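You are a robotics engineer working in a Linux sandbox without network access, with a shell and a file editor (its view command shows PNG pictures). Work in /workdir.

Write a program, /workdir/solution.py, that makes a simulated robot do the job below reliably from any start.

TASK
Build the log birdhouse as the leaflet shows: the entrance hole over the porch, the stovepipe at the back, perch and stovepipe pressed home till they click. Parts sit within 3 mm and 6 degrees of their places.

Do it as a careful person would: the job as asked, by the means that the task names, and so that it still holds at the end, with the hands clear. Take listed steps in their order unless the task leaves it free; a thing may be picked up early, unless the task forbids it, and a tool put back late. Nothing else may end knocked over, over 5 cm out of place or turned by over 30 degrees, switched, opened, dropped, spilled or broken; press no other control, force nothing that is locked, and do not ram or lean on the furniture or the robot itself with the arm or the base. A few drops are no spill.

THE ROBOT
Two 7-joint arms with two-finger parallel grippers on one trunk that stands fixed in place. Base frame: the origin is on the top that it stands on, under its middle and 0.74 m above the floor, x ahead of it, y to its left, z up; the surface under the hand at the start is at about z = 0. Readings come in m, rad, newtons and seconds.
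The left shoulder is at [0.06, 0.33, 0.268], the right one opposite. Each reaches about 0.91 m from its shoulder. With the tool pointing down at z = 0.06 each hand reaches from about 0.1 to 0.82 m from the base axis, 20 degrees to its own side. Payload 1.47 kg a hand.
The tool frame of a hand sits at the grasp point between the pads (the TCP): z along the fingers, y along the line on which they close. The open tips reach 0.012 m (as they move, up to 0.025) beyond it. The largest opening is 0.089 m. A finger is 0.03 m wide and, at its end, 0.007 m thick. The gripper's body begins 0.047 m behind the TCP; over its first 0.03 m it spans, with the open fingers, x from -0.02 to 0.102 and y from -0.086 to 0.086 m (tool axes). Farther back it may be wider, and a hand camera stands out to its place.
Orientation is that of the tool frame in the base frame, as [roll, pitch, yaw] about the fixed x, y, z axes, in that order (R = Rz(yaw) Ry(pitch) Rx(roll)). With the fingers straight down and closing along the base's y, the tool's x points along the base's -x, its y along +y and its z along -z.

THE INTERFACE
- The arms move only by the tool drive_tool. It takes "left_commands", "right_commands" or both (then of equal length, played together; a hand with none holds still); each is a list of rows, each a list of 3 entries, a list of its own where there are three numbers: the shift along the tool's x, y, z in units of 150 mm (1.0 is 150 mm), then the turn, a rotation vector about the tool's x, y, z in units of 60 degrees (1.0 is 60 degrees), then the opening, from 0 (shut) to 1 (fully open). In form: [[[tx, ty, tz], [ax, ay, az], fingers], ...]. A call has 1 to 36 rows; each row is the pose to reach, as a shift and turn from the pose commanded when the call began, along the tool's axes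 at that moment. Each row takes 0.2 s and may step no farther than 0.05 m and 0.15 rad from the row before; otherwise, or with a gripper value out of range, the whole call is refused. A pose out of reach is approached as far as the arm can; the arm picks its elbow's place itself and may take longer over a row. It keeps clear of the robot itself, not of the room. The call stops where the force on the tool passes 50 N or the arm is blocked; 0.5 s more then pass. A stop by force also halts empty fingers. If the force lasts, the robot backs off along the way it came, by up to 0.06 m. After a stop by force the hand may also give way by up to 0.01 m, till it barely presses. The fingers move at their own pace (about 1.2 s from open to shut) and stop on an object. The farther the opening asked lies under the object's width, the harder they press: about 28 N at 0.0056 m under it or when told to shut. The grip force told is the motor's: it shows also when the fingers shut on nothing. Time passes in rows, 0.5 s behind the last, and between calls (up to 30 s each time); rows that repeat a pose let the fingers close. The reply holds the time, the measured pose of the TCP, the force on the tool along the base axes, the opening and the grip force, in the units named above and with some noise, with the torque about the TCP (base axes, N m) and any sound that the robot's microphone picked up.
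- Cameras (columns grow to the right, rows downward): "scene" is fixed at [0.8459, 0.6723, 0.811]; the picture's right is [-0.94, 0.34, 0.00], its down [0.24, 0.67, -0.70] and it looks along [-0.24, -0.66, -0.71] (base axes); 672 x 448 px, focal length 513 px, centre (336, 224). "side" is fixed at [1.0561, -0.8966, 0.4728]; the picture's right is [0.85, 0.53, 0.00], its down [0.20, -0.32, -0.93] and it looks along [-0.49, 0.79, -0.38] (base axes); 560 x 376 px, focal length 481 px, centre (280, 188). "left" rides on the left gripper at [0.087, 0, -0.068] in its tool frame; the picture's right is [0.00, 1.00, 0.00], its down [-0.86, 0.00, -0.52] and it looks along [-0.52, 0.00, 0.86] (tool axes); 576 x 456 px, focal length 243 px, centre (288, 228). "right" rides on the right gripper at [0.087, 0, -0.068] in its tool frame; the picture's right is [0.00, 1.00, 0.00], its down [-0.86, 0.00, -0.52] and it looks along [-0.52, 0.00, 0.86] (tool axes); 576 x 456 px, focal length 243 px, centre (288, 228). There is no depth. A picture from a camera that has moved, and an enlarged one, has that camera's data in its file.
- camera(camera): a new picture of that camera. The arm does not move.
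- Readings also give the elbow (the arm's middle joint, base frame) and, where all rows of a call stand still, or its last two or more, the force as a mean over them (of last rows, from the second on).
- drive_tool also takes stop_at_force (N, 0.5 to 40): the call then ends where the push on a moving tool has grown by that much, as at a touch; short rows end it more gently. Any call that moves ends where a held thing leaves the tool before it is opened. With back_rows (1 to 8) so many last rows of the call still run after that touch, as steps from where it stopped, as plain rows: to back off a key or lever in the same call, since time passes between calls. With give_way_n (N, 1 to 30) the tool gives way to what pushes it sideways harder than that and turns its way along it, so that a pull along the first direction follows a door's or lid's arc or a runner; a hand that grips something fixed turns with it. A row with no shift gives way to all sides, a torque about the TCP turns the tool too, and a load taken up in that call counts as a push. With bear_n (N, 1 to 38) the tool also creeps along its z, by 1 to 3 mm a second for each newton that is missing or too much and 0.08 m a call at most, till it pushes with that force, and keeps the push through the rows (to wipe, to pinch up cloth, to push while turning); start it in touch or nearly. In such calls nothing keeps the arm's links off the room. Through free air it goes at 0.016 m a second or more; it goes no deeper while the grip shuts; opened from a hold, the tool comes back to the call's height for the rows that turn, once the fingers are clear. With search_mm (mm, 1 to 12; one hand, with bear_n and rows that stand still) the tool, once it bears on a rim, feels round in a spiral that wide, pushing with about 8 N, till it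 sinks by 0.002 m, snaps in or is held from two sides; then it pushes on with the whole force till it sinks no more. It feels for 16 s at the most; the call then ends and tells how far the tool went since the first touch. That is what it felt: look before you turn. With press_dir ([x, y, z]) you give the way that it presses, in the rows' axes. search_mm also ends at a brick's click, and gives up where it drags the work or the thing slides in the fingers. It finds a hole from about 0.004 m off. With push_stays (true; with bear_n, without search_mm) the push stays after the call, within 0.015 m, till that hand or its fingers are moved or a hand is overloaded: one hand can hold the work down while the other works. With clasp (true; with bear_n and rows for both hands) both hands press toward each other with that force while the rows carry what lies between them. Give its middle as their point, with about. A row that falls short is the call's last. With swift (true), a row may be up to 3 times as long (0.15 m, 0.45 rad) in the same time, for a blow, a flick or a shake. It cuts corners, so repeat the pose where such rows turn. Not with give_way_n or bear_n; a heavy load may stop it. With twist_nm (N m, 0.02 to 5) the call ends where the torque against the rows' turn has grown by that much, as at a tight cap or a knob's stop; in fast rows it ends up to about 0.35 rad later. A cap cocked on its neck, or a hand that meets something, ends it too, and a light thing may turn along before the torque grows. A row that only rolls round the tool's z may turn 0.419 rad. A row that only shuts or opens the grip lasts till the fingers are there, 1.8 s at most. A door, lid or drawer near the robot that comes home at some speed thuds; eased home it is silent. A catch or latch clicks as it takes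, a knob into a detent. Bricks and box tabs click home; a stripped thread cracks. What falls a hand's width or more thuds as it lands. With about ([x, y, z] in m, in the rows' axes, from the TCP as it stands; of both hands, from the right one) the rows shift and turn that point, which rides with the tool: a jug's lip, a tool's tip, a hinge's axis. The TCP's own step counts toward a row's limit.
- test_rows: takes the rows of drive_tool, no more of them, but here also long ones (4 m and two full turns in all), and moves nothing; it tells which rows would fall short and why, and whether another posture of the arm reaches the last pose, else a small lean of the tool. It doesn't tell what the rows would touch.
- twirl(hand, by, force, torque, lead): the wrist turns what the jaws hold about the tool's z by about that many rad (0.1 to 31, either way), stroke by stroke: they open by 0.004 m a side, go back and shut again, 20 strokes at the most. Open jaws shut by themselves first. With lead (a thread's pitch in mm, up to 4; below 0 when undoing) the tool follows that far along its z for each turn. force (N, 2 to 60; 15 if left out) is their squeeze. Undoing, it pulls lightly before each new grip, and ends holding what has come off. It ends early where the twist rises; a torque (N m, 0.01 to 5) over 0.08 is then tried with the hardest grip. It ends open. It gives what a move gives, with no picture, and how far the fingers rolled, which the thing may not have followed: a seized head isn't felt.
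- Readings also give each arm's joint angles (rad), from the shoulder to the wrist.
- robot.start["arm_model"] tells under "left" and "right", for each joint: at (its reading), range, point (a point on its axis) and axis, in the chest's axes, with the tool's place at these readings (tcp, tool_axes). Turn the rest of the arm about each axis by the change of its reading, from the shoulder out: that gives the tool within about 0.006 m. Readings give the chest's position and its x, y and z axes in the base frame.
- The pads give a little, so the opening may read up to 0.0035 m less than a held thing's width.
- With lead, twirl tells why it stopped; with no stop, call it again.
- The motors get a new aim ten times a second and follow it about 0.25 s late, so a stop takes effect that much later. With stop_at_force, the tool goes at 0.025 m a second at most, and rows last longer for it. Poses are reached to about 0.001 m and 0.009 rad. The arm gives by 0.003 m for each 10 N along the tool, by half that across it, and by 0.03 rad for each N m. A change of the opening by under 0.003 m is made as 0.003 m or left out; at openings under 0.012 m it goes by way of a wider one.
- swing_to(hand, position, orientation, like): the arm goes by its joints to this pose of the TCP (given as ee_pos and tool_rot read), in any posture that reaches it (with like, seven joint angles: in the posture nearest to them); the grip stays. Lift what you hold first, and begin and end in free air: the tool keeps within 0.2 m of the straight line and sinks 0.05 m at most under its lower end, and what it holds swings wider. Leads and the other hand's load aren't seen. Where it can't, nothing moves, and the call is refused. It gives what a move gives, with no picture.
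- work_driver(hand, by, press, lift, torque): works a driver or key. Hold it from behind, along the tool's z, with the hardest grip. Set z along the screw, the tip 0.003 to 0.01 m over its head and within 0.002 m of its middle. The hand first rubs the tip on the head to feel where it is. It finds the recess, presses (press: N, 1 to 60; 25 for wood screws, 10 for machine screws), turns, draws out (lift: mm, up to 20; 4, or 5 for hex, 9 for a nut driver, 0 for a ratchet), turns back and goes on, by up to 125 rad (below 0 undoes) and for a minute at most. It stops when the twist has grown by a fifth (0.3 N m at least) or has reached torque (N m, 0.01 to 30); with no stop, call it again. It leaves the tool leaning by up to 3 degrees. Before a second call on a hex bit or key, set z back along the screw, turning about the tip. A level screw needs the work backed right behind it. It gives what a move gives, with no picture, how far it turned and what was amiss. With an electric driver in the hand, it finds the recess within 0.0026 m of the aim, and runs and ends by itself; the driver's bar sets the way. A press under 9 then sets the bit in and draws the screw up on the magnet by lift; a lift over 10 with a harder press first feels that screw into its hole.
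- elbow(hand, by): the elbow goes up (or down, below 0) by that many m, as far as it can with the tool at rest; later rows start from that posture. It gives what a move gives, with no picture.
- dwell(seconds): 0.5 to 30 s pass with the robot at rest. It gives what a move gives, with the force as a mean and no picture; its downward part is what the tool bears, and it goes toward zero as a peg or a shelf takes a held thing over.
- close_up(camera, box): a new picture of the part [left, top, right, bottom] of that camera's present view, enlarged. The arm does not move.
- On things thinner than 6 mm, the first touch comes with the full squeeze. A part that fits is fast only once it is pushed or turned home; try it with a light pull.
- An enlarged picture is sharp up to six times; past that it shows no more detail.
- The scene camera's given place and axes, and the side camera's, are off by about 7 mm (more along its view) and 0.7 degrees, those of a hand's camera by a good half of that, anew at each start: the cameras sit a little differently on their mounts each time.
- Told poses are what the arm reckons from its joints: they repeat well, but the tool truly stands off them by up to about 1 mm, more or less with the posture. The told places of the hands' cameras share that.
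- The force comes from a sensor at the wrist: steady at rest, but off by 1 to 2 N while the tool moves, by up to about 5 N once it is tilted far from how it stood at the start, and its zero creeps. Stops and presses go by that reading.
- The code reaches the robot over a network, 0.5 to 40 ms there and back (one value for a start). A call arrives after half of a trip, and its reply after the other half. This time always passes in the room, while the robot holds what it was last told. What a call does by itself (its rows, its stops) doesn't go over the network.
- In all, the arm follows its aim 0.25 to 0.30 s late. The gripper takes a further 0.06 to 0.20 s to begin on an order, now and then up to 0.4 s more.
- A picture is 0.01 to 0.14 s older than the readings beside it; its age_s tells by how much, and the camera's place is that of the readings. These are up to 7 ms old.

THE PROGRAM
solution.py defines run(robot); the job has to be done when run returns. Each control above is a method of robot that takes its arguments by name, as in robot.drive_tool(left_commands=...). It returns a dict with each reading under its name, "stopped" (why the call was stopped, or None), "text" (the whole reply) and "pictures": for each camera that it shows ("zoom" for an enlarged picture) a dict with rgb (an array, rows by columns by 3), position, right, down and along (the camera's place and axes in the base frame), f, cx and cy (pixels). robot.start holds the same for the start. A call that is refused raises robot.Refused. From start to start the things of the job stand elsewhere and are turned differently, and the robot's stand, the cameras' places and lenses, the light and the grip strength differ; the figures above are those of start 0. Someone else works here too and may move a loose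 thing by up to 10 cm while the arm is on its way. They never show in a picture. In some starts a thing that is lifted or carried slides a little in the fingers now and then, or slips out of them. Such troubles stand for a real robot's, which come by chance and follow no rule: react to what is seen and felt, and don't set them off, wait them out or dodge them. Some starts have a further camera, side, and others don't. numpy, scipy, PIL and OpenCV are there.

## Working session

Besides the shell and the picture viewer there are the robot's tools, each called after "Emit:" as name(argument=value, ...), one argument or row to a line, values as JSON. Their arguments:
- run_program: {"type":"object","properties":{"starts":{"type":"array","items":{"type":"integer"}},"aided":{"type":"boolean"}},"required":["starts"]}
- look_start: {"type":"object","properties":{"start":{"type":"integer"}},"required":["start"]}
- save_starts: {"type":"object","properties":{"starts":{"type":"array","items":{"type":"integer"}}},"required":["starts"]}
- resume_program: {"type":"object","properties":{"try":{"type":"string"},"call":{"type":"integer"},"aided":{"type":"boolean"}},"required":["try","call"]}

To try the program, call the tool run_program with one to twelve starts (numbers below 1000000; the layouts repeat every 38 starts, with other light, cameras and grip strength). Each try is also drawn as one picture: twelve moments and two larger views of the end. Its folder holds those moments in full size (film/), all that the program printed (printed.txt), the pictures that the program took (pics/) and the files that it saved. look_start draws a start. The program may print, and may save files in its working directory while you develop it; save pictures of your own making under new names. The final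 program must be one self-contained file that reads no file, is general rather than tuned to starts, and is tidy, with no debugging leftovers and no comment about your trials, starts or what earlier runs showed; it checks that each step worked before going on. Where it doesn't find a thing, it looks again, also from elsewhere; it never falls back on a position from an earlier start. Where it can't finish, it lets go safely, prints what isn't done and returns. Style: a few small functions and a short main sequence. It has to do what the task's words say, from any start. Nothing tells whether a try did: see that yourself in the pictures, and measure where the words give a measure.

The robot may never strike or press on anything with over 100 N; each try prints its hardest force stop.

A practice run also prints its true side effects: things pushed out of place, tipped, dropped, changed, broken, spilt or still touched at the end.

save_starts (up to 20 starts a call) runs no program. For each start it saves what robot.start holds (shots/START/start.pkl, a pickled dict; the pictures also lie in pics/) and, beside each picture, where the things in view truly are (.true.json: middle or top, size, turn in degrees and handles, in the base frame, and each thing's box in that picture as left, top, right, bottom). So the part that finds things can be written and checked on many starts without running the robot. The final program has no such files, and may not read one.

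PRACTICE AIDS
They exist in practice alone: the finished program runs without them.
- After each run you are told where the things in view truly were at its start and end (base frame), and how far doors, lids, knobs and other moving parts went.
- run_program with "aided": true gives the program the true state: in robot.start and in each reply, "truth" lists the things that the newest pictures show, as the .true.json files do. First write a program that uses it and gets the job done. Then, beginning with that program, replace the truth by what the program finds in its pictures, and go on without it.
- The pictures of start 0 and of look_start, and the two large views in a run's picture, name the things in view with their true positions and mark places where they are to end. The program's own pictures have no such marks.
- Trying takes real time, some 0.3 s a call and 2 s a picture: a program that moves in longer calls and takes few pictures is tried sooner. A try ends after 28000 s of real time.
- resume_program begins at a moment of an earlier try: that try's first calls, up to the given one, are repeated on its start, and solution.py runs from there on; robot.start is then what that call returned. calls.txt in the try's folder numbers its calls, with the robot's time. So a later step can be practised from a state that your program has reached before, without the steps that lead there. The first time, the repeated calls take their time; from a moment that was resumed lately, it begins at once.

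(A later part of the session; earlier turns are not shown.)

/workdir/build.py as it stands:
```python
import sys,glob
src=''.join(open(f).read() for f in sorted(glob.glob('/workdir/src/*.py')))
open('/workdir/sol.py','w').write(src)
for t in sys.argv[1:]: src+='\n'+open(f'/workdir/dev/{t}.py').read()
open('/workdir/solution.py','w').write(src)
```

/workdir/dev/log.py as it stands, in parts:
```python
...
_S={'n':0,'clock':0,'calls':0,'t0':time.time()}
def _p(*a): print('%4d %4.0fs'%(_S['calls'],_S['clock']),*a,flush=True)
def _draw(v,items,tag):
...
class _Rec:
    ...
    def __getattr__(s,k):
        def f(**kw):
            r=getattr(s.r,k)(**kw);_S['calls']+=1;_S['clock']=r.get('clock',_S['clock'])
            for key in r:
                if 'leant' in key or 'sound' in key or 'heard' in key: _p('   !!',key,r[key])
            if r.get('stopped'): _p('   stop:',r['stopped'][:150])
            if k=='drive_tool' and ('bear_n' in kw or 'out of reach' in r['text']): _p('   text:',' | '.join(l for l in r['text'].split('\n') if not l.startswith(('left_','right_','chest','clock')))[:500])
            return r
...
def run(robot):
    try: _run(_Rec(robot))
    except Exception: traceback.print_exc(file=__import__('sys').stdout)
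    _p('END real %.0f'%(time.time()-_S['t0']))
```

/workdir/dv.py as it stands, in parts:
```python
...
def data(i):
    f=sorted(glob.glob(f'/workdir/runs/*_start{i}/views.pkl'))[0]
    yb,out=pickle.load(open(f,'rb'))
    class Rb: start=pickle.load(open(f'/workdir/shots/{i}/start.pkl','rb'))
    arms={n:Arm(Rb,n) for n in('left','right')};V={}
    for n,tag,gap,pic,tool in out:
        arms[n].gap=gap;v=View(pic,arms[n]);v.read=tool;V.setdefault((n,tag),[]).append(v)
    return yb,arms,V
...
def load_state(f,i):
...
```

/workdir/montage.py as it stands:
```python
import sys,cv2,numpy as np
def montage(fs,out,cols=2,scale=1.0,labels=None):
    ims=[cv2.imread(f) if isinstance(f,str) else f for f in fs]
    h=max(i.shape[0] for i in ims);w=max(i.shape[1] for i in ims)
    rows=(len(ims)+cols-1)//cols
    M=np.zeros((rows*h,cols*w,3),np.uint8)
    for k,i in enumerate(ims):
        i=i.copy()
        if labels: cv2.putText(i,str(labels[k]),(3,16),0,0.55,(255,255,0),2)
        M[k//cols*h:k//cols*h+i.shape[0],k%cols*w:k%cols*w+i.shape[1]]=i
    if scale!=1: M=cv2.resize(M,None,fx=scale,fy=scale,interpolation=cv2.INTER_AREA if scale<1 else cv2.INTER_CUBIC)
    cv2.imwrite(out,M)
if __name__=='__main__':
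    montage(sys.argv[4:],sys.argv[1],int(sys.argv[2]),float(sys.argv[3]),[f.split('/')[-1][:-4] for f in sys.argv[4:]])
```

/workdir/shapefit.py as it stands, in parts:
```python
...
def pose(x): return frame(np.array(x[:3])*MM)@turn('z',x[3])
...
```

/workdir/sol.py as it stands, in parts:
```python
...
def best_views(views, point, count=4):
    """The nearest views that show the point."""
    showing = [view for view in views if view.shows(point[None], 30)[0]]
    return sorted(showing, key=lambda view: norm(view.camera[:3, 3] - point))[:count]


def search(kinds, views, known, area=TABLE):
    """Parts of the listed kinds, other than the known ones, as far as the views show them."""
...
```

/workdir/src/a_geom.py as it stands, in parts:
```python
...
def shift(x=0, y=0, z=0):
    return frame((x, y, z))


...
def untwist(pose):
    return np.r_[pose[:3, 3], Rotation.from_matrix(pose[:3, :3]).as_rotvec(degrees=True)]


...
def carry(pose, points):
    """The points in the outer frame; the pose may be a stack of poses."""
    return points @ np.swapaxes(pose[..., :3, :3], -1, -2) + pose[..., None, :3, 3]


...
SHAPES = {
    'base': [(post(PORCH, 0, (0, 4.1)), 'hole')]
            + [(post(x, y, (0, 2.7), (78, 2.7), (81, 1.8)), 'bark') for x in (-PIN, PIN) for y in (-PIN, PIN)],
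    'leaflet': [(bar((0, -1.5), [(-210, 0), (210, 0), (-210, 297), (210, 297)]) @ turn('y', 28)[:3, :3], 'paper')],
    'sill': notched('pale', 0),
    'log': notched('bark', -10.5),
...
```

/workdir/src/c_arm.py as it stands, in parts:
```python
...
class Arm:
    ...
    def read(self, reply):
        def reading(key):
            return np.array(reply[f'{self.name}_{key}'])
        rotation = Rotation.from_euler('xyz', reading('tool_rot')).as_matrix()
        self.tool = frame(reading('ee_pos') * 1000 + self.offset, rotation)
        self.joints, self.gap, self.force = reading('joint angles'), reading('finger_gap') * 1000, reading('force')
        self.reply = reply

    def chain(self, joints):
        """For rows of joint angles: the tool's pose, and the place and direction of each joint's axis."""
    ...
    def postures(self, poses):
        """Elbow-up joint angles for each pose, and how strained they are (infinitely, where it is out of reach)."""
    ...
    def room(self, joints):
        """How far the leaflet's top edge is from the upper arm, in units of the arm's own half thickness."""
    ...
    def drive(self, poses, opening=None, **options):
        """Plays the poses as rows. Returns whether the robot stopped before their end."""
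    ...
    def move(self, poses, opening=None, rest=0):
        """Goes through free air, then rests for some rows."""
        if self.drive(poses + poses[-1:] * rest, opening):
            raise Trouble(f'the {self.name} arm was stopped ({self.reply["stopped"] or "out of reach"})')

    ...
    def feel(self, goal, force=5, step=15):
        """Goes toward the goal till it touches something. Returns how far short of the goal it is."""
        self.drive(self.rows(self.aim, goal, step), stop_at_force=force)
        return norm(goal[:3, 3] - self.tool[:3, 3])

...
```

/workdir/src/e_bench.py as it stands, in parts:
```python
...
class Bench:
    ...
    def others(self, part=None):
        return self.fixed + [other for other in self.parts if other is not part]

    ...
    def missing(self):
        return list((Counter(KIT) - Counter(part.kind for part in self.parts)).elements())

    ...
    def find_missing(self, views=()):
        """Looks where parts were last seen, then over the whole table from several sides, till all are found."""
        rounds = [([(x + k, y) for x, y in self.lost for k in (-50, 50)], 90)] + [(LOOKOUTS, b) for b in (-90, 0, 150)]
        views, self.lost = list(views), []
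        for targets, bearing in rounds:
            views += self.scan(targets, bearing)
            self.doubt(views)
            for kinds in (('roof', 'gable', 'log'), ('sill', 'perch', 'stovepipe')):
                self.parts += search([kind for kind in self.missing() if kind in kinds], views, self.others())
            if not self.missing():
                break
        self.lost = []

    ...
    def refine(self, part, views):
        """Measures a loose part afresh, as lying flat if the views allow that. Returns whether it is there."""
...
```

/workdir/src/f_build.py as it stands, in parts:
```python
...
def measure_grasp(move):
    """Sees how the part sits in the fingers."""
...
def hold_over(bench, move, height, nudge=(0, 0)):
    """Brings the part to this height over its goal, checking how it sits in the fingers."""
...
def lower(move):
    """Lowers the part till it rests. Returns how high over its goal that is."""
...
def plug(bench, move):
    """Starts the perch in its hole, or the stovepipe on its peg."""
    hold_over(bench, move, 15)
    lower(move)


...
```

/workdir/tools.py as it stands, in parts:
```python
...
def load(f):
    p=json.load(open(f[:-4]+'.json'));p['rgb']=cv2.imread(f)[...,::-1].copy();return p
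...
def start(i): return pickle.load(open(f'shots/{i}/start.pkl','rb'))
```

View /workdir/runs/014_start15/film.png

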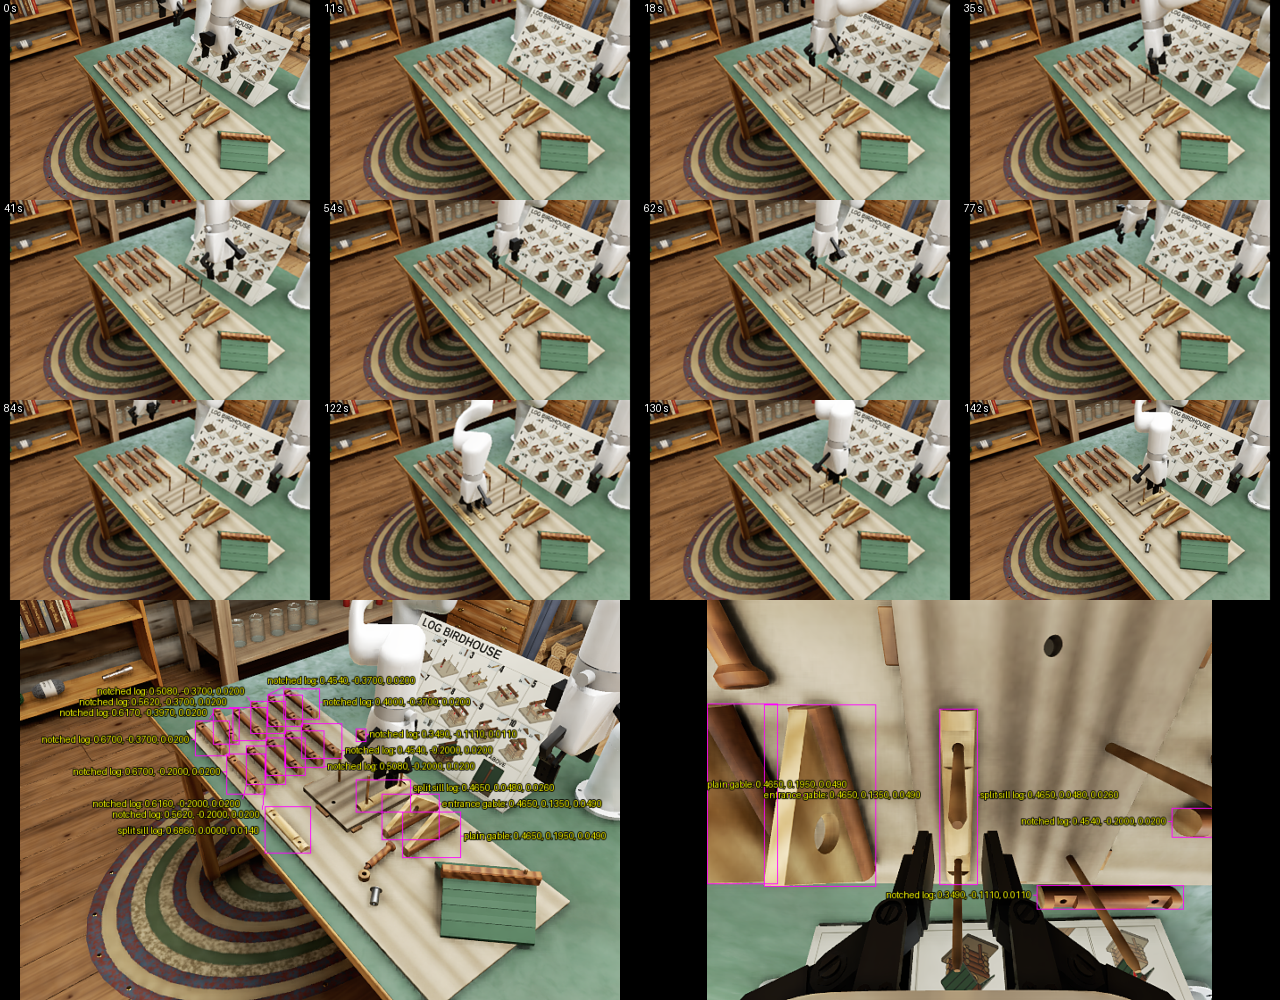

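```bash
cd /workdir && python3 - <<'EOF'
import re
p='src/e_bench.py';s=open(p).read()
s=s.replace("""                self.parts += search([kind for kind in self.missing() if kind in kinds], views, self.others())
""","""                found = search([kind for kind in self.missing() if kind in kinds], views, self.others())
                self.parts += found
                for part in found:
                    self.refine(part, best_views(views, part.pose[:3, 3]))
""")
open(p,'w').write(s)
p='src/f_build.py';s=open(p).read()
s=s.replace("""    hold_over(bench, move, 15)
    lower(move)
""","""    hold_over(bench, move, 14)
    arm = move.arm
    arm.feel(shift(z=1) @ move.goal @ move.grasp, 4, 1)
    measure_grasp(move)
    arm.drive([arm.aim] * 3, bear_n=35, search_mm=4, press_dir=(-arm.aim[2, :3]).tolist())
    arm.aim = arm.tool
    measure_grasp(move)
""")
open(p,'w').write(s)
p='dev/log.py';s=open(p).read()
s=s.replace("def _p(*a): print('%4d %4.0fs'%(_S['calls'],_S['clock']),*a,flush=True)","_F=open('log.txt','w')\ndef _p(*a): print('%4d %4.0fs'%(_S['calls'],_S['clock']),*a,flush=True,file=_F)")
s=s.replace("except Exception: traceback.print_exc(file=__import__('sys').stdout)","except Exception: traceback.print_exc(file=_F);print(traceback.format_exc()[-200:])")
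s=s.replace("_p('   stop:',r['stopped'][:150])","_p('   stop:',r['stopped'][11:75])")
open(p,'w').write(s)
EOF
python3 build.py log
```

```text
(no output)
```

Emit:
run_program(
  starts=[15,2],
)

```text
start 15: the program ran to its end; ended at 193 s after 91 calls; force stops 0; side effects: bh log0b is still touched; picture: runs/015_start15/film.png
truly, at the start (base frame, m): split sill log middle [0.686, 0.0, 0.014], turned 90.0 degrees; split sill log middle [0.634, 0.0, 0.014], turned 90.0 degrees; notched log middle [0.67, -0.2, 0.02], turned 90.0 degrees; notched log middle [0.67, -0.37, 0.02], turned 90.0 degrees; notched log middle [0.616, -0.2, 0.02], turned 90.0 degrees; notched log middle [0.617, -0.397, 0.02], turned 80.0 degrees; notched log middle [0.562, -0.2, 0.02], turned 90.0 degrees; notched log middle [0.562, -0.37, 0.02], turned 90.0 degrees; notched log middle [0.508, -0.2, 0.02], turned 90.0 degrees; notched log middle [0.508, -0.37, 0.02], turned 90.0 degrees; notched log middle [0.454, -0.2, 0.02], turned 90.0 degrees; notched log middle [0.454, -0.37, 0.02], turned 90.0 degrees; notched log middle [0.349, -0.111, 0.011], turned -90.0 degrees; notched log middle [0.4, -0.37, 0.02], turned 90.0 degrees; entrance gable middle [0.465, 0.135, 0.049], turned 180.0 degrees; plain gable middle [0.465, 0.195, 0.049], turned 180.0 degrees
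truly, at the end (base frame, m): split sill log middle [0.686, 0.0, 0.014], turned 90.0 degrees; split sill log middle [0.465, 0.048, 0.119], turned -180.0 degrees; notched log middle [0.67, -0.2, 0.02], turned 90.0 degrees; notched log middle [0.67, -0.37, 0.02], turned 90.0 degrees; notched log middle [0.616, -0.2, 0.02], turned 90.0 degrees; notched log middle [0.617, -0.397, 0.02], turned 81.0 degrees; notched log middle [0.562, -0.2, 0.02], turned 90.0 degrees; notched log middle [0.562, -0.37, 0.02], turned 90.0 degrees; notched log middle [0.508, -0.2, 0.02], turned 90.0 degrees; notched log middle [0.508, -0.37, 0.02], turned 90.0 degrees; notched log middle [0.454, -0.2, 0.02], turned 90.0 degrees; notched log middle [0.454, -0.37, 0.02], turned 90.0 degrees; notched log middle [0.349, -0.111, 0.011], turned -90.0 degrees; notched log middle [0.4, -0.37, 0.02], turned 90.0 degrees; entrance gable middle [0.465, 0.135, 0.049], turned -180.0 degrees; plain gable middle [0.465, 0.195, 0.049], turned -180.0 degrees
^^^^^^^^^^^
  File "solution.py", line 1068, in hold_over
    raise Trouble(f'the {move.part.kind} has slipped too far in the fingers')
<run_path>.Trouble: the sill has slipped too far in the fingers

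start 2: the program ran to its end; ended at 117 s after 50 calls; force stops 0; side effects: none; picture: runs/015_start2/film.png
truly, at the start (base frame, m): split sill log middle [0.686, -0.05, 0.014], turned 90.0 degrees; split sill log middle [0.634, -0.05, 0.014], turned 90.0 degrees; notched log middle [0.67, -0.25, 0.02], turned 90.0 degrees; notched log middle [0.708, -0.417, 0.019], turned -113.0 degrees; notched log middle [0.616, -0.25, 0.02], turned 90.0 degrees; notched log middle [0.616, -0.42, 0.02], turned 90.0 degrees; notched log middle [0.562, -0.25, 0.02], turned 90.0 degrees; notched log middle [0.562, -0.42, 0.02], turned 90.0 degrees; notched log middle [0.508, -0.25, 0.02], turned 90.0 degrees; notched log middle [0.51, -0.445, 0.02], turned -80.0 degrees; notched log middle [0.454, -0.25, 0.02], turned 90.0 degrees; notched log middle [0.451, -0.436, 0.02], turned 92.0 degrees; notched log middle [0.4, -0.25, 0.02], turned 90.0 degrees; notched log middle [0.382, -0.442, 0.02], turned -106.0 degrees; entrance gable middle [0.438, 0.071, 0.049], turned 14.0 degrees; plain gable middle [0.385, 0.168, 0.049], turned -17.0 degrees
truly, at the end (base frame, m): split sill log middle [0.686, -0.05, 0.014], turned 90.0 degrees; split sill log middle [0.634, -0.05, 0.014], turned 90.0 degrees; notched log middle [0.67, -0.25, 0.02], turned 90.0 degrees; notched log middle [0.708, -0.417, 0.019], turned -113.0 degrees; notched log middle [0.616, -0.25, 0.02], turned 90.0 degrees; notched log middle [0.616, -0.42, 0.02], turned 90.0 degrees; notched log middle [0.562, -0.25, 0.02], turned 90.0 degrees; notched log middle [0.562, -0.42, 0.02], turned 90.0 degrees; notched log middle [0.508, -0.25, 0.02], turned 90.0 degrees; notched log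 middle [0.51, -0.445, 0.02], turned -80.0 degrees; notched log middle [0.454, -0.25, 0.02], turned 90.0 degrees; notched log middle [0.451, -0.436, 0.02], turned 92.0 degrees; notched log middle [0.4, -0.25, 0.02], turned 90.0 degrees; notched log middle [0.382, -0.442, 0.02], turned -106.0 degrees; entrance gable middle [0.438, 0.071, 0.049], turned 14.0 degrees; plain gable middle [0.385, 0.168, 0.049], turned -17.0 degrees
                        ~~~~~~~~~^^^^^^
  File "solution.py", line 602, in turns
    raise Trouble(f'the {self.name} arm cannot reach that far')
<run_path>.Trouble: the left arm cannot reach that far
```

```bash
cd /workdir && cat runs/015_start15/log.txt; tail -22 runs/015_start2/log.txt
```

```text
  49   85s  refine log True sup 0.97 [ 0.1  0.2  0.5 -2.1 -0.1 -0. ] z 19.3 roll 0
  49   85s  refine log True sup 0.97 [ 0.   0.   1.1 -0.6 -0.2 -0. ] z 19.1 roll 0
  49   85s  refine log True sup 0.96 [ 0.  -0.5  1.4  0.6 -0.2 -0. ] z 19.1 roll -0
  49   85s  refine log True sup 0.91 [ 0.  -0.1  1.5 -0.8 -0.3  0. ] z 19.1 roll 0
  49   85s  refine log True sup 0.96 [-0.1 -0.6  1.4 -2.6 -0.3 -0.2] z 19.0 roll -0
  49   85s  refine log True sup 0.93 [ 0.   0.1  0.3 -3.6 -0.  -0. ] z 18.6 roll 10
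  49   85s  refine log True sup 0.97 [-0.1  0.4  0.7 -2.4 -0.   0. ] z 19.2 roll -0
  49   85s  refine log True sup 0.95 [ 0.2  0.1  1.1 -0.6  0.2 -0.1] z 19.2 roll 0
  49   85s  refine log True sup 0.92 [-0.3 -0.2  0.6 -7.7 -0.2 -0.2] z 19.2 roll 0
  49   85s  refine log True sup 0.93 [ 0.3 -0.2  1.2  3.2 -0.1  0. ] z 19.2 roll -0
  49   85s  refine log True sup 0.89 [-0.2 -0.4  1.   3.4  0.2 -0. ] z 10.3 roll -0
  49   85s  refine log True sup 0.94 [ 0.3 -0.   0.6  1.9  0.1  0. ] z 19.3 roll -0
  49   85s  refine roof True sup 0.89 [-0. -0. -0. -0.  0. -0.] z 8.2 roll -0
  49   85s  refine gable True sup 0.80 [-0.  -0.6  1.   0.2  0.2  0.1] z 19.4 roll -0
  49   85s  refine gable True sup 0.70 [ 0.  0. -0.  0. -0.  0.] z 18.4 roll 0
  49   85s  refine perch True sup 0.91 [ 0.  -0.  -0.1  0.  -0.  -0. ] z 14.9 roll 0
  49   85s  refine sill True sup 0.81 [ 0.  -0.   0.1 -1.1 -0.   0. ] z 10.7 roll -24
  49   85s  refine sill True sup 0.75 [ 0.   0.3  0.6 -1.4  0.1  0. ] z 8.9 roll 0
  49   85s  refine stovepipe True sup 0.93 [-0.  -0.  -0.   0.   0.1 -0.1] z 15.0 roll 0
  49   85s FOUND; missing []
  49   85s STEP perch
  49   85s FETCH perch left cost 4.9 at [613.7 177.   14.9] to [564.2   0.   20. ] tilt 12/75 G [24.8  0.  20.5] open 24 real 92
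  54  128s  refine perch True sup 0.96 [ 0.3 -0.2  1.9 -0.   0.4  0.1] z 16.9 roll -0
  56  130s  refine perch True sup 0.97 [ 0.6 -0.3 -0.1  0.   0.   0. ] z 16.9 roll -0
  57  132s  feel (6,) short 0.5 F [-0.3 -0.2  0.3]
  58  133s  feel (4, 1) short 1.1 F [-0.6  0.1  0.2]
  60  136s  fetched None gap 15.6
  63  141s  inhand None gap 15.6 sup 0.84 slip [ 0.1  0.1 -1.9 -0.  -0.8  0.1] vs goal [86.   0.4 -0.1  0.1 -0.4 -0.1]
  64  142s    !! the left upper arm leant on something, up to 11 N 
  65  142s  inhand None gap 15.6 sup 0.99 slip [-0.7  0.   0.1  0.   0.7 -0. ] vs goal [12.7 -0.8 -1.1 -0.1  0.4 -0. ]
  67  147s    !! the left upper arm leant on something, up to 5 N 
  67  147s  feel (4, 1) short 2.2 F [-0.6 -2.2  2.5]
  68  147s  inhand None gap 15.6 sup 1.00 slip [-0.2 -0.  -0.4  0.  -0.2 -0. ] vs goal [ 1.2  0.8  0.1 -0.   0.1 -0. ]
  69  156s    !! the left upper arm leant on something, up to 21 N 
  69  156s    !! heard snap
  69  156s    stop: row 3 (left hand): it sank and bears again, or is held from two 
  69  156s    text: left joints allow a turn about the tool's z of: [1.571, -5.585] | the left tool went since the first touch: [0.0002, 0.0012, -0.005] | the left upper arm leant on something, up to 21 N | heard: snap | stopped in row 3 (left hand): it sank and bears again, or is held from two sides; the commanded pose is now the measured one
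  70  156s  inhand None gap 15.6 sup 0.99 slip [ 3.5 -0.1 -0.5 -0.   0.4 -0. ] vs goal [-1.1  0.   0.3 -2.4 -0.   0.2]
  71  156s  inhand None gap 15.6 sup 0.99 slip [ 0.2 -0.  -0.  -0.  -0.2 -0. ] vs goal [-0.9  0.2  0.2 -2.4 -0.2  0.1]
  72  158s    !! the left upper arm leant on something, up to 6 N 
  73  159s    !! the left upper arm leant on something, up to 11 N 
  73  159s STEP sill
  73  159s FETCH sill right cost 3.8 at [632.1  -0.3   8.9] to [464.1  47.8  20. ] tilt 5/5 G [-20.   -2.3  26.8] open 32 real 151
  78  178s  refine sill True sup 0.93 [ 0.  -1.2 -0.  -0.  -0.  -0.1] z 8.9 roll 0
  80  179s  refine sill True sup 0.97 [ 0.1  0.2 -1.1 -0.1 -0.2 -0. ] z 7.8 roll -0
  81  182s  feel (6,) short 0.9 F [ 0.1 -0.3  0.7]
  82  183s  feel (4, 1) short 0.4 F [-0.8 -0.8  2.9]
  84  185s  fetched None gap 18.0
  86  190s  inhand None gap 18.0 sup 0.89 slip [ 0.5  0.8 -4.7 -6.9  0.3  0.1] vs goal [ 0.6  1.2 87.9 -7.2 -0.   0.3]
  88  191s  inhand None gap 18.0 sup 0.94 slip [-0.   0.1 -0.2 -3.7  0.  -0.1] vs goal [-0.4 -0.7 91.4 -3.6  0.3 -0.3]
  90  192s  inhand None gap 18.0 sup 0.92 slip [-0.   0.1 -0.2 -0.7  0.1 -0. ] vs goal [ 0.1  0.4 92.  -0.6 -0.2  0.1]
Traceback (most recent call last):
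  File "solution.py", line 1210, in run
    try: _run(_Rec(robot))
         ~~~~^^^^^^^^^^^^^
  File "solution.py", line 1144, in run
    install(bench, name, bench.base.pose @ seat)
    ~~~~~~~^^^^^^^^^^^^^^^^^^^^^^^^^^^^^^^^^^^^^
  File "solution.py", line 1174, in g
    try: r=f(*a,**k)
           ~^^^^^^^^
  File "solution.py", line 1134, in install
    {'roof': rest_on, 'perch': plug, 'stovepipe': plug}.get(kind, thread)(bench, move)
    ~~~~~~~~~~~~~~~~~~~~~~~~~~~~~~~~~~~~~~~~~~~~~~~~~~~~~~~~~~~~~~~~~~~~~^^^^^^^^^^^^^
  File "solution.py", line 1092, in thread
    hold_over(bench, move, tips + 11, nudge)
    ~~~~~~~~~^^^^^^^^^^^^^^^^^^^^^^^^^^^^^^^
  File "solution.py", line 1068, in hold_over
    raise Trouble(f'the {move.part.kind} has slipped too far in the fingers')
<run_path>.Trouble: the sill has slipped too far in the fingers
  91  193s END real 173
  File "solution.py", line 1144, in run
    install(bench, name, bench.base.pose @ seat)
    ~~~~~~~^^^^^^^^^^^^^^^^^^^^^^^^^^^^^^^^^^^^^
  File "solution.py", line 1174, in g
    try: r=f(*a,**k)
           ~^^^^^^^^
  File "solution.py", line 1133, in install
    fetch(bench, move)
    ~~~~~^^^^^^^^^^^^^
  File "solution.py", line 1174, in g
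    try: r=f(*a,**k)
           ~^^^^^^^^
  File "solution.py", line 1007, in fetch
    bench.travel(arm, part.pose @ move.grasp @ shift(z=-BACK), opening=move.opening)
    ~~~~~~~~~~~~^^^^^^^^^^^^^^^^^^^^^^^^^^^^^^^^^^^^^^^^^^^^^^^^^^^^^^^^^^^^^^^^^^^^
  File "solution.py", line 846, in travel
    self.working, poses = arm, arm.turns(goal)
                               ~~~~~~~~~^^^^^^
  File "solution.py", line 602, in turns
    raise Trouble(f'the {self.name} arm cannot reach that far')
<run_path>.Trouble: the left arm cannot reach that far
  50  117s END real 102
```

```bash
cd /workdir && sed -n 60,70p runs/015_start15/calls.txt | cut -c1-200; cat > dev/x1.py <<'EOF'
np.set_printoptions(precision=2,suppress=True,linewidth=170)
import pickle
def run(robot):
    class Rb: start=pickle.load(open('/workdir/shots/15/start.pkl','rb')) if False else None
    r=robot.start
    print([k for k in r])
    print(r['left_joint angles'],r['left_elbow'],r['left_ee_pos'],r['left_tool_rot'])
    for by in (0.05,-0.03,-0.03):
        r=robot.elbow(hand='left',by=by)
        print(by,r['left_joint angles'],r['left_elbow'],[k for k in r if 'leant' in k],r['stopped'])
    for k in range(4):
        r=robot.drive_tool(left_commands=[[[0,0,-0.1*(-1)**k*j/4],[0,0,0],0] for j in range(1,5)])
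        print(r['left_joint angles'],r['left_elbow'],[k for k in r if 'leant' in k],r['stopped'])
EOF
python3 build.py x1
```

```text
60 135.5 s drive_tool
61 140.2 s drive_tool
62 140.9 s drive_tool
63 140.9 s camera
64 142.4 s drive_tool
65 142.4 s camera
66 143.6 s drive_tool
67 146.9 s drive_tool
68 146.9 s camera
69 156.3 s drive_tool
70 156.3 s camera
```

Emit:
resume_program(
  try="015_start15",
  call=64,
)

```text
start 15: the program ran to its end; ended at 151 s after 7 calls; force stops 0; side effects: bh perch is still touched; birdhouse leaflet is still touched; picture: runs/016_start15/film.png
truly, at the start (base frame, m): split sill log middle [0.686, 0.0, 0.014], turned 90.0 degrees; split sill log middle [0.634, 0.0, 0.014], turned 90.0 degrees; notched log middle [0.67, -0.2, 0.02], turned 90.0 degrees; notched log middle [0.67, -0.37, 0.02], turned 90.0 degrees; notched log middle [0.616, -0.2, 0.02], turned 90.0 degrees; notched log middle [0.617, -0.397, 0.02], turned 80.0 degrees; notched log middle [0.562, -0.2, 0.02], turned 90.0 degrees; notched log middle [0.562, -0.37, 0.02], turned 90.0 degrees; notched log middle [0.508, -0.2, 0.02], turned 90.0 degrees; notched log middle [0.508, -0.37, 0.02], turned 90.0 degrees; notched log middle [0.454, -0.2, 0.02], turned 90.0 degrees; notched log middle [0.454, -0.37, 0.02], turned 90.0 degrees; notched log middle [0.349, -0.111, 0.011], turned -90.0 degrees; notched log middle [0.4, -0.37, 0.02], turned 90.0 degrees; entrance gable middle [0.465, 0.135, 0.049], turned 180.0 degrees; plain gable middle [0.465, 0.195, 0.049], turned 180.0 degrees
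truly, at the end (base frame, m): split sill log middle [0.686, 0.0, 0.014], turned 90.0 degrees; split sill log middle [0.634, 0.0, 0.014], turned 90.0 degrees; notched log middle [0.67, -0.2, 0.02], turned 90.0 degrees; notched log middle [0.67, -0.37, 0.02], turned 90.0 degrees; notched log middle [0.616, -0.2, 0.02], turned 90.0 degrees; notched log middle [0.617, -0.397, 0.02], turned 81.0 degrees; notched log middle [0.562, -0.2, 0.02], turned 90.0 degrees; notched log middle [0.562, -0.37, 0.02], turned 90.0 degrees; notched log middle [0.508, -0.2, 0.02], turned 90.0 degrees; notched log middle [0.508, -0.37, 0.02], turned 90.0 degrees; notched log middle [0.454, -0.2, 0.02], turned 90.0 degrees; notched log middle [0.454, -0.37, 0.02], turned 90.0 degrees; notched log middle [0.349, -0.111, 0.011], turned -90.0 degrees; notched log middle [0.4, -0.37, 0.02], turned 90.0 degrees; entrance gable middle [0.465, 0.135, 0.049], turned -180.0 degrees; plain gable middle [0.465, 0.195, 0.049], turned -180.0 degrees
['stopped', 'text', 'clock', 'left_ee_pos', 'left_tool_rot', 'left_force', 'left_mean force', 'left_ft_torque', 'left_finger_gap', 'left_grasp_force', 'left_joint angles', 'left_elbow', 'right_ee_pos', 'right_tool_rot', 'right_force', 'right_mean force', 'right_ft_torque', 'right_finger_gap', 'right_grasp_force', 'right_joint angles', 'right_elbow', "left joints allow a turn about the tool's z of", 'the left upper arm leant on something, up to 11 N', 'chest position', 'chest axes', 'pictures', 'arm_model']
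[-0.223, 0.911, 0.496, 1.726, 1.112, 1.077, -2.454] [0.3191, 0.363, 0.4109] [0.5672, 0.0195, 0.0592] [-3.138, -1.3, -1.749]
0.05 [-0.127, 0.878, 0.374, 1.716, 1.194, 1.148, -2.478] [0.317, 0.344, 0.417] ['the left upper arm leant on something, up to 16 N'] None
-0.03 [-0.401, 1.012, 0.731, 1.74, 0.906, 0.934, -2.358] [0.3211, 0.4032, 0.39] ['the left upper arm leant on something, up to 24 N'] None
-0.03 [-0.532, 1.127, 0.906, 1.763, 0.695, 0.822, -2.248] [0.3211, 0.436, 0.364] ['the left upper arm leant on something, up to 43 N'] None
[-0.559, 1.114, 0.901, 1.765, 0.684, 0.853, -2.243] [0.3169, 0.4421, 0.3682] ['the left upper arm leant on something, up to 38 N'] None
[-0.538, 1.127, 0.908, 1.766, 0.693, 0.822, -2.248] [0.3211, 0.4368, 0.3641] ['the left upper arm leant on something, up to 37 N'] None
[-0.56, 1.115, 0.902, 1.766, 0.684, 0.85, -2.243] [0.3169, 0.4421, 0.368] ['the left upper arm leant on something, up to 29 N'] None
[-0.536, 1.131, 0.908, 1.763, 0.691, 0.822, -2.246] [0.3209, 0.437, 0.3639] ['the left upper arm leant on something, up to 28 N'] None
```

```bash
cd /workdir && cat > t_h.py <<'EOF'
exec(open('/workdir/dv.py').read())
b=load_state('runs/014_start15/state0067.pkl',15)
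a=b.arms[0]
J=np.array([[-0.223, 0.911, 0.496, 1.726, 1.112, 1.077, -2.454],[-0.127, 0.878, 0.374, 1.716, 1.194, 1.148, -2.478],[-0.401, 1.012, 0.731, 1.74, 0.906, 0.934, -2.358],[-0.532, 1.127, 0.906, 1.763, 0.695, 0.822, -2.248]])
print(a.room(J))
T=a.chain(J)[0];j,s=a.postures(T[:1]);print(j,s,a.room(j))
print(a.axes,a.pivots)
edge=carry(a.leaflet.pose,a.leaflet.shape[0][0][2:4]);print(edge)
for q in np.r_[J,j]:
    ax=a.chain(q[None])[2][0];e=edge[1]-a.pivots[1]
    print('beside',ax[1]@e,'along',ax[2]@e,'below',np.cross(ax[1],ax[2])@e)
EOF
python3 t_h.py; cat dev/lean.py; cat t_l.py | head -40
```

```text
[1.17 1.16 1.2  1.22]
[[ 0.17  0.84  0.    1.71  1.41  1.35 -2.53]] [1.17] [1.18]
[[ 0.    0.   -1.  ]
 [ 0.78  0.63  0.  ]
 [ 0.08 -0.1  -0.99]
 [ 0.49  0.87 -0.05]
 [-0.79  0.47  0.4 ]
 [ 0.51  0.86 -0.  ]
 [ 0.    0.    1.  ]] [[ 60.1 330.1 268. ]
 [ 60.1 330.1 268. ]
 [ 36.7 359.  558.7]
 [ 82.2 333.6 564.9]
 [380.9 161.2 499. ]
 [380.9 161.2 499. ]
 [446.3 122.4 402.1]]
[[ 159.42 -203.13  262.33]
 [ 135.76  216.2   262.18]]
beside -127.81478534595769 along -34.82369664222489 below -34.37919554488667
beside -122.56867516511743 along -42.92556375816729 below -43.19140189695537
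beside -134.39891336371156 along -18.272445557445305 below -18.28738050910177
beside -136.53811866421842 along -4.199727488173519 below -8.438907465535806
beside -99.6328105035434 along -65.7117710708606 below -66.98027496801795
def run(robot):
    arms=[Arm(robot,n) for n in('left','right')]
    park=lambda a:shift(380,a.side*330,260)@turn('z',a.side*90)@DOWN
    for a in arms[::-1]: a.swing(park(a))
    for a in arms:
        for h in ((20,0,-15,-30,-45) if a.side>0 else (-20,0,15,30,45)):
            P=lambda r:shift(60,a.side*330,150)@turn('z',h)@shift(r)@turn('y',-25)@turn('z',a.side*90)@DOWN
            a.drive(a.rows(a.aim,P(560)))
            for r in range(660,900,12):
                st=a.drive(a.rows(a.aim,P(r)))
                k=[(k,a.reply[k]) for k in a.reply if 'leant' in k]
                if k or st: break
            print(a.name,h,r,a.joints.round(3).tolist(),k,a.reply['stopped'])
            a.drive(a.rows(a.aim,P(560)))
        a.drive(a.rows(a.aim,park(a)))
exec(open('/workdir/dv.py').read())
ims=[]
for i in STARTS:
    base,arms,V=calibrated(i)
    for vv in ([V[n,'calib'][1] for n in arms],[v for k,vs in V.items() if k[1]!='calibz' for v in vs]):
        t=time.time();S=spots('leaflet',vv,((220,380),(-150,150)),count=2)
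        print(i,round(time.time()-t,1),*[(round(float(s),2),untwist(T)[[0,1,5]].round()) for s,T in S])
    ims+=[draw(V['left','calib'][1],[(SHAPES['leaflet'],S[0][1])])[200:]]
montage(ims,'v/a.png',3)
```

```bash
cd /workdir && ls runs/016_start15/film runs/016_start15/pics | head -40; cat runs/013_start*/printed.txt | cut -c1-170
```

```text
runs/016_start15/film:
00_0s.png
01_11s.png
02_19s.png
03_36s.png
04_47s.png
05_55s.png
06_72s.png
07_78s.png
08_117s.png
09_135s.png
10_142s.png
11_151s.png
left 20 732 [-0.26, 0.698, -0.113, 1.442, 0.119, 0.571, 1.503] [('the left upper arm leant on something, up to 9 N', '')] None
left 0 780 [0.005, 0.901, -0.007, 1.087, 0.0, 0.716, 1.574] [('the left upper arm leant on something, up to 8 N', '')] None
left -15 780 [0.223, 0.906, 0.066, 1.077, -0.082, 0.724, 1.614] [('the left upper arm leant on something, up to 4 N', '')] None
left -30 792 [0.449, 0.981, 0.143, 0.949, -0.155, 0.782, 1.639] [('the left upper arm leant on something, up to 7 N', '')] None
left -45 816 [0.705, 1.136, 0.225, 0.649, -0.243, 0.932, 1.642] [('the left upper arm leant on something, up to 37 N', '')] stopped in row 1 (left hand): the arm was bloc
right -20 828 [-0.328, 1.288, -0.106, 0.391, 0.113, 1.03, 1.548] [] None
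right 0 828 [-0.002, 1.258, 0.017, 0.442, -0.028, 1.007, 1.581] [] None
right 15 828 [0.244, 1.304, 0.099, 0.356, -0.099, 1.044, 1.585] [] None
right 30 828 [0.496, 1.274, 0.133, 0.412, -0.143, 1.025, 1.607] [] None
right 45 828 [0.74, 1.304, 0.246, 0.365, -0.258, 1.044, 1.618] [] None
left 20 828 [-0.33, 1.312, -0.11, 0.34, 0.117, 1.056, 1.546] [] None
left 0 816 [0.005, 1.203, -0.014, 0.543, 0.007, 0.955, 1.576] [('the left upper arm leant on something, up to 12 N', '')] None
left -15 828 [0.236, 1.227, 0.094, 0.503, -0.105, 0.974, 1.602] [] None
left -30 804 [0.449, 1.056, 0.173, 0.813, -0.187, 0.845, 1.642] [('the left upper arm leant on something, up to 18 N', '')] None
left -45 804 [0.665, 1.07, 0.279, 0.806, -0.302, 0.857, 1.684] [('the left upper arm leant on something, up to 25 N', '')] None
right -20 828 [-0.319, 1.243, -0.12, 0.471, 0.127, 0.993, 1.545] [] None
right 0 828 [0.003, 1.288, -0.021, 0.386, 0.019, 1.033, 1.567] [] None
right 15 828 [0.251, 1.292, 0.051, 0.382, -0.052, 1.03, 1.581] [] None
right 30 828 [0.508, 1.304, 0.093, 0.361, -0.096, 1.04, 1.588] [] None
right 45 828 [0.754, 1.234, 0.122, 0.483, -0.127, 0.991, 1.597] [] None
left 20 828 [-0.323, 1.255, -0.115, 0.45, 0.122, 1.002, 1.546] [] None
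left 0 828 [0.007, 1.246, -0.03, 0.463, 0.031, 0.998, 1.56] [] None
left -15 828 [0.251, 1.216, 0.042, 0.524, -0.051, 0.965, 1.59] [] None
left -30 828 [0.49, 1.246, 0.131, 0.466, -0.134, 0.998, 1.6] [] None
left -45 828 [0.73, 1.253, 0.241, 0.461, -0.253, 1.004, 1.63] [] None
right -20 720 [-0.257, 0.656, -0.115, 1.511, 0.124, 0.545, 1.494] [('the right upper arm leant on something, up to 10 N', '')] None
right 0 780 [0.003, 0.902, -0.007, 1.082, 0.007, 0.719, 1.569] [('the right upper arm leant on something, up to 6 N', '')] None
right 15 780 [0.223, 0.906, 0.065, 1.077, -0.072, 0.726, 1.606] [('the right upper arm leant on something, up to 5 N', '')] None
right 30 792 [0.445, 0.977, 0.147, 0.958, -0.159, 0.778, 1.637] [('the right upper arm leant on something, up to 11 N', '')] None
right 45 816 [0.7, 1.086, 0.223, 0.73, -0.241, 0.906, 1.653] [('the right upper arm leant on something, up to 46 N', '')] stopped in row 1 (right hand): the arm was block
left 20 768 [-0.278, 0.848, -0.112, 1.18, 0.117, 0.684, 1.513] [('the left upper arm leant on something, up to 6 N', '')] None
left 0 780 [0.007, 0.906, -0.009, 1.075, 0.002, 0.726, 1.576] [('the left upper arm leant on something, up to 6 N', '')] None
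left -15 792 [0.227, 0.972, 0.065, 0.958, -0.07, 0.777, 1.602] [('the left upper arm leant on something, up to 20 N', '')] None
left -30 804 [0.459, 1.068, 0.147, 0.791, -0.161, 0.852, 1.63] [('the left upper arm leant on something, up to 22 N', '')] None
left -45 816 [0.709, 1.124, 0.223, 0.658, -0.239, 0.937, 1.646] [('the left upper arm leant on something, up to 41 N', '')] stopped in row 1 (left hand): the arm was bloc
right -20 828 [-0.332, 1.318, -0.11, 0.33, 0.115, 1.056, 1.552] [] None
right 0 828 [0.0, 1.274, 0.002, 0.414, -0.003, 1.018, 1.574] [] None
right 15 828 [0.25, 1.307, 0.079, 0.351, -0.084, 1.045, 1.588] [] None
right 30 828 [0.499, 1.271, 0.105, 0.415, -0.103, 1.019, 1.587] [] None
right 45 828 [0.773, 1.299, 0.073, 0.37, -0.079, 1.038, 1.592] [] Nonels: cannot access 'runs/016_start15/pics': No such file or directory
```

View /workdir/runs/016_start15/film.png

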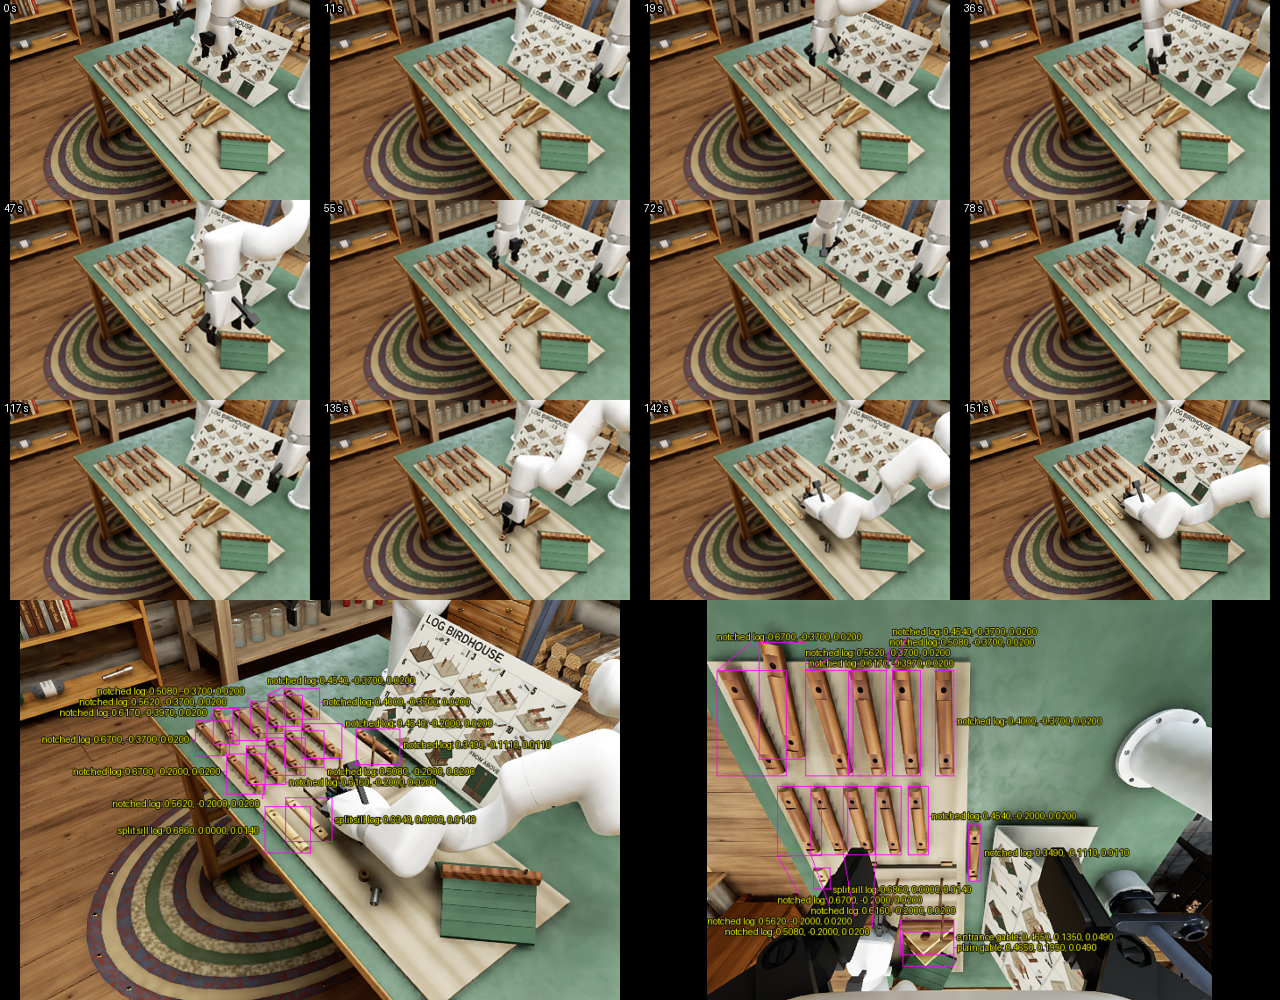

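```bash
cd /workdir && cat > t_h.py <<'EOF'
exec(open('/workdir/dv.py').read())
import re,ast
def coords(a,L,q):
    edge=carry(L,np.linspace(*SHAPES['leaflet'][0][0][2:4],85))-a.pivots[1]
    ax=a.chain(np.array([q]))[2][0]
    P=np.c_[np.abs(edge@ax[1]),-edge@ax[2],np.abs(edge@np.cross(ax[1],ax[2]))]
    r=np.cbrt((P[:,0]/112)**3+(P[:,2]/68)**3);k=r.argmin()
    return P[k].round(),r[k].round(2),(k if a.side<0 else 84-k)*5
for i in (0,2,9,18):
    yb,arms,V=data(i);L=pickle.load(open(f'v/found{i}.pkl','rb'))[1][1]
    print(i,untwist(L))
    for l in open(f'runs/013_start{i}/printed.txt'):
        n=l.split()[0];q=ast.literal_eval(re.search(r'\[[^\]]*\]',l).group());f=re.search(r'up to (\d+)',l)
        c=coords(arms[n],L,q)
        if f or c[1]<1.35: print('  ',n,l.split()[1],*c,f and f.group(1))
print(untwist(pickle.load(open(f'v/found15.pkl','rb'))[1][1]))
EOF
python3 t_h.py
```

```text
0 [285.17  49.1    0.    -0.     0.    -1.33]
   left 20 [89. 41. 57.] 1.03 0 9
   left 0 [67. 68. 61.] 0.98 0 8
   left -15 [46. 78. 68.] 1.02 0 4
   left -30 [22. 89. 66.] 0.98 0 7
   left -45 [  7. 100.  53.] 0.77 0 37
   right 30 [ 113. -145.   50.] 1.13 0 None
   right 45 [  73. -168.   52.] 0.9 0 None
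2 [ 561.87 -419.94   18.74    0.13    0.23   89.71]
   right -20 [ 146. -219.  261.] 3.89 420 10
   right 0 [ 229. -238.  170.] 2.89 420 6
   right 15 [ 287. -193.  134.] 2.9 420 5
   right 30 [ 332. -145.   81.] 3.02 420 11
   right 45 [363. -74.  23.] 3.24 420 46
9 [289.93  53.7    0.    -0.     0.    -3.8 ]
   left 20 [84. 60. 60.] 1.04 0 6
   left 0 [57. 79. 69.] 1.06 0 6
   left -15 [33. 92. 69.] 1.03 0 20
   left -30 [  5. 102.  62.] 0.92 0 22
   left -45 [ 24. 103.  56.] 0.82 0 41
   right 30 [ 124. -147.   51.] 1.22 0 None
   right 45 [  78. -175.   55.] 0.95 0 None
18 [ 523.79 -456.82   18.03   -1.36   -1.26   86.59]
   left 0 [912. 229.  82.] 8.15 0 12
   left -30 [704. 567. 313.] 7.02 40 18
   left -45 [571. 661. 355.] 6.51 0 25
[ 668.98 -370.58   18.29    0.36    0.18   90.01]
```

```bash
cd /workdir && python3 -c "
from montage import montage
import cv2
a=cv2.imread('runs/016_start15/film/10_142s.png');b=cv2.imread('runs/016_start15/film/09_135s.png');print(a.shape)
montage([a,b,cv2.imread('runs/016_start15/film/11_151s.png'),cv2.imread('start0/pics/000_side.png')],'v/a.png',2)"
```

```text
(400, 640, 3)
```

View /workdir/v/a.png

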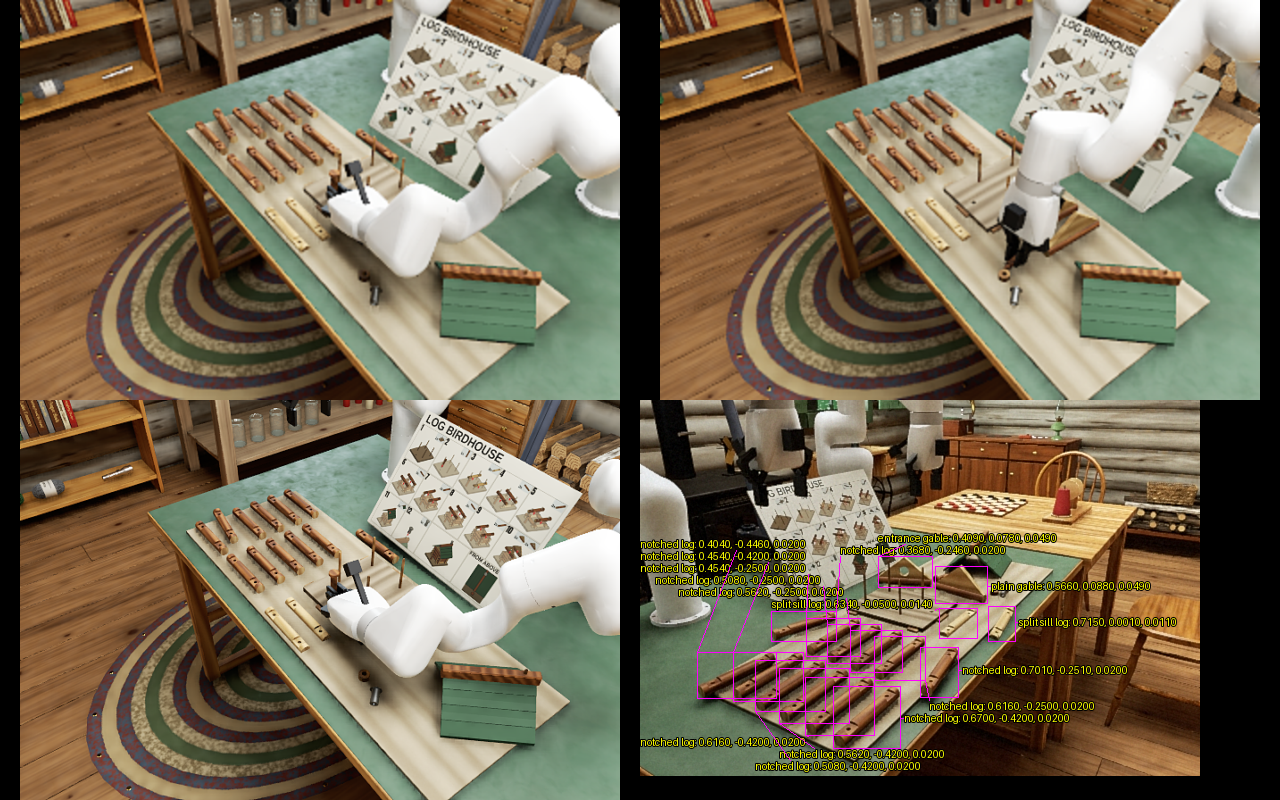

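```bash
cd /workdir && ls runs/015_start15/*.jpg | tail -14; python3 montage.py v/a.png 3 0.75 runs/015_start15/d0056_refine.jpg runs/015_start15/d0065_hand.jpg runs/015_start15/d0070_hand.jpg runs/015_start15/d0080_refine.jpg runs/015_start15/d0086_hand.jpg runs/015_start15/d0090_hand.jpg
```

```text
runs/015_start15/d0049_refine.jpg
runs/015_start15/d0054_refine.jpg
runs/015_start15/d0056_refine.jpg
runs/015_start15/d0063_hand.jpg
runs/015_start15/d0065_hand.jpg
runs/015_start15/d0068_hand.jpg
runs/015_start15/d0070_hand.jpg
runs/015_start15/d0071_hand.jpg
runs/015_start15/d0078_refine.jpg
runs/015_start15/d0080_refine.jpg
runs/015_start15/d0086_hand.jpg
runs/015_start15/d0088_hand.jpg
runs/015_start15/d0090_hand.jpg
```

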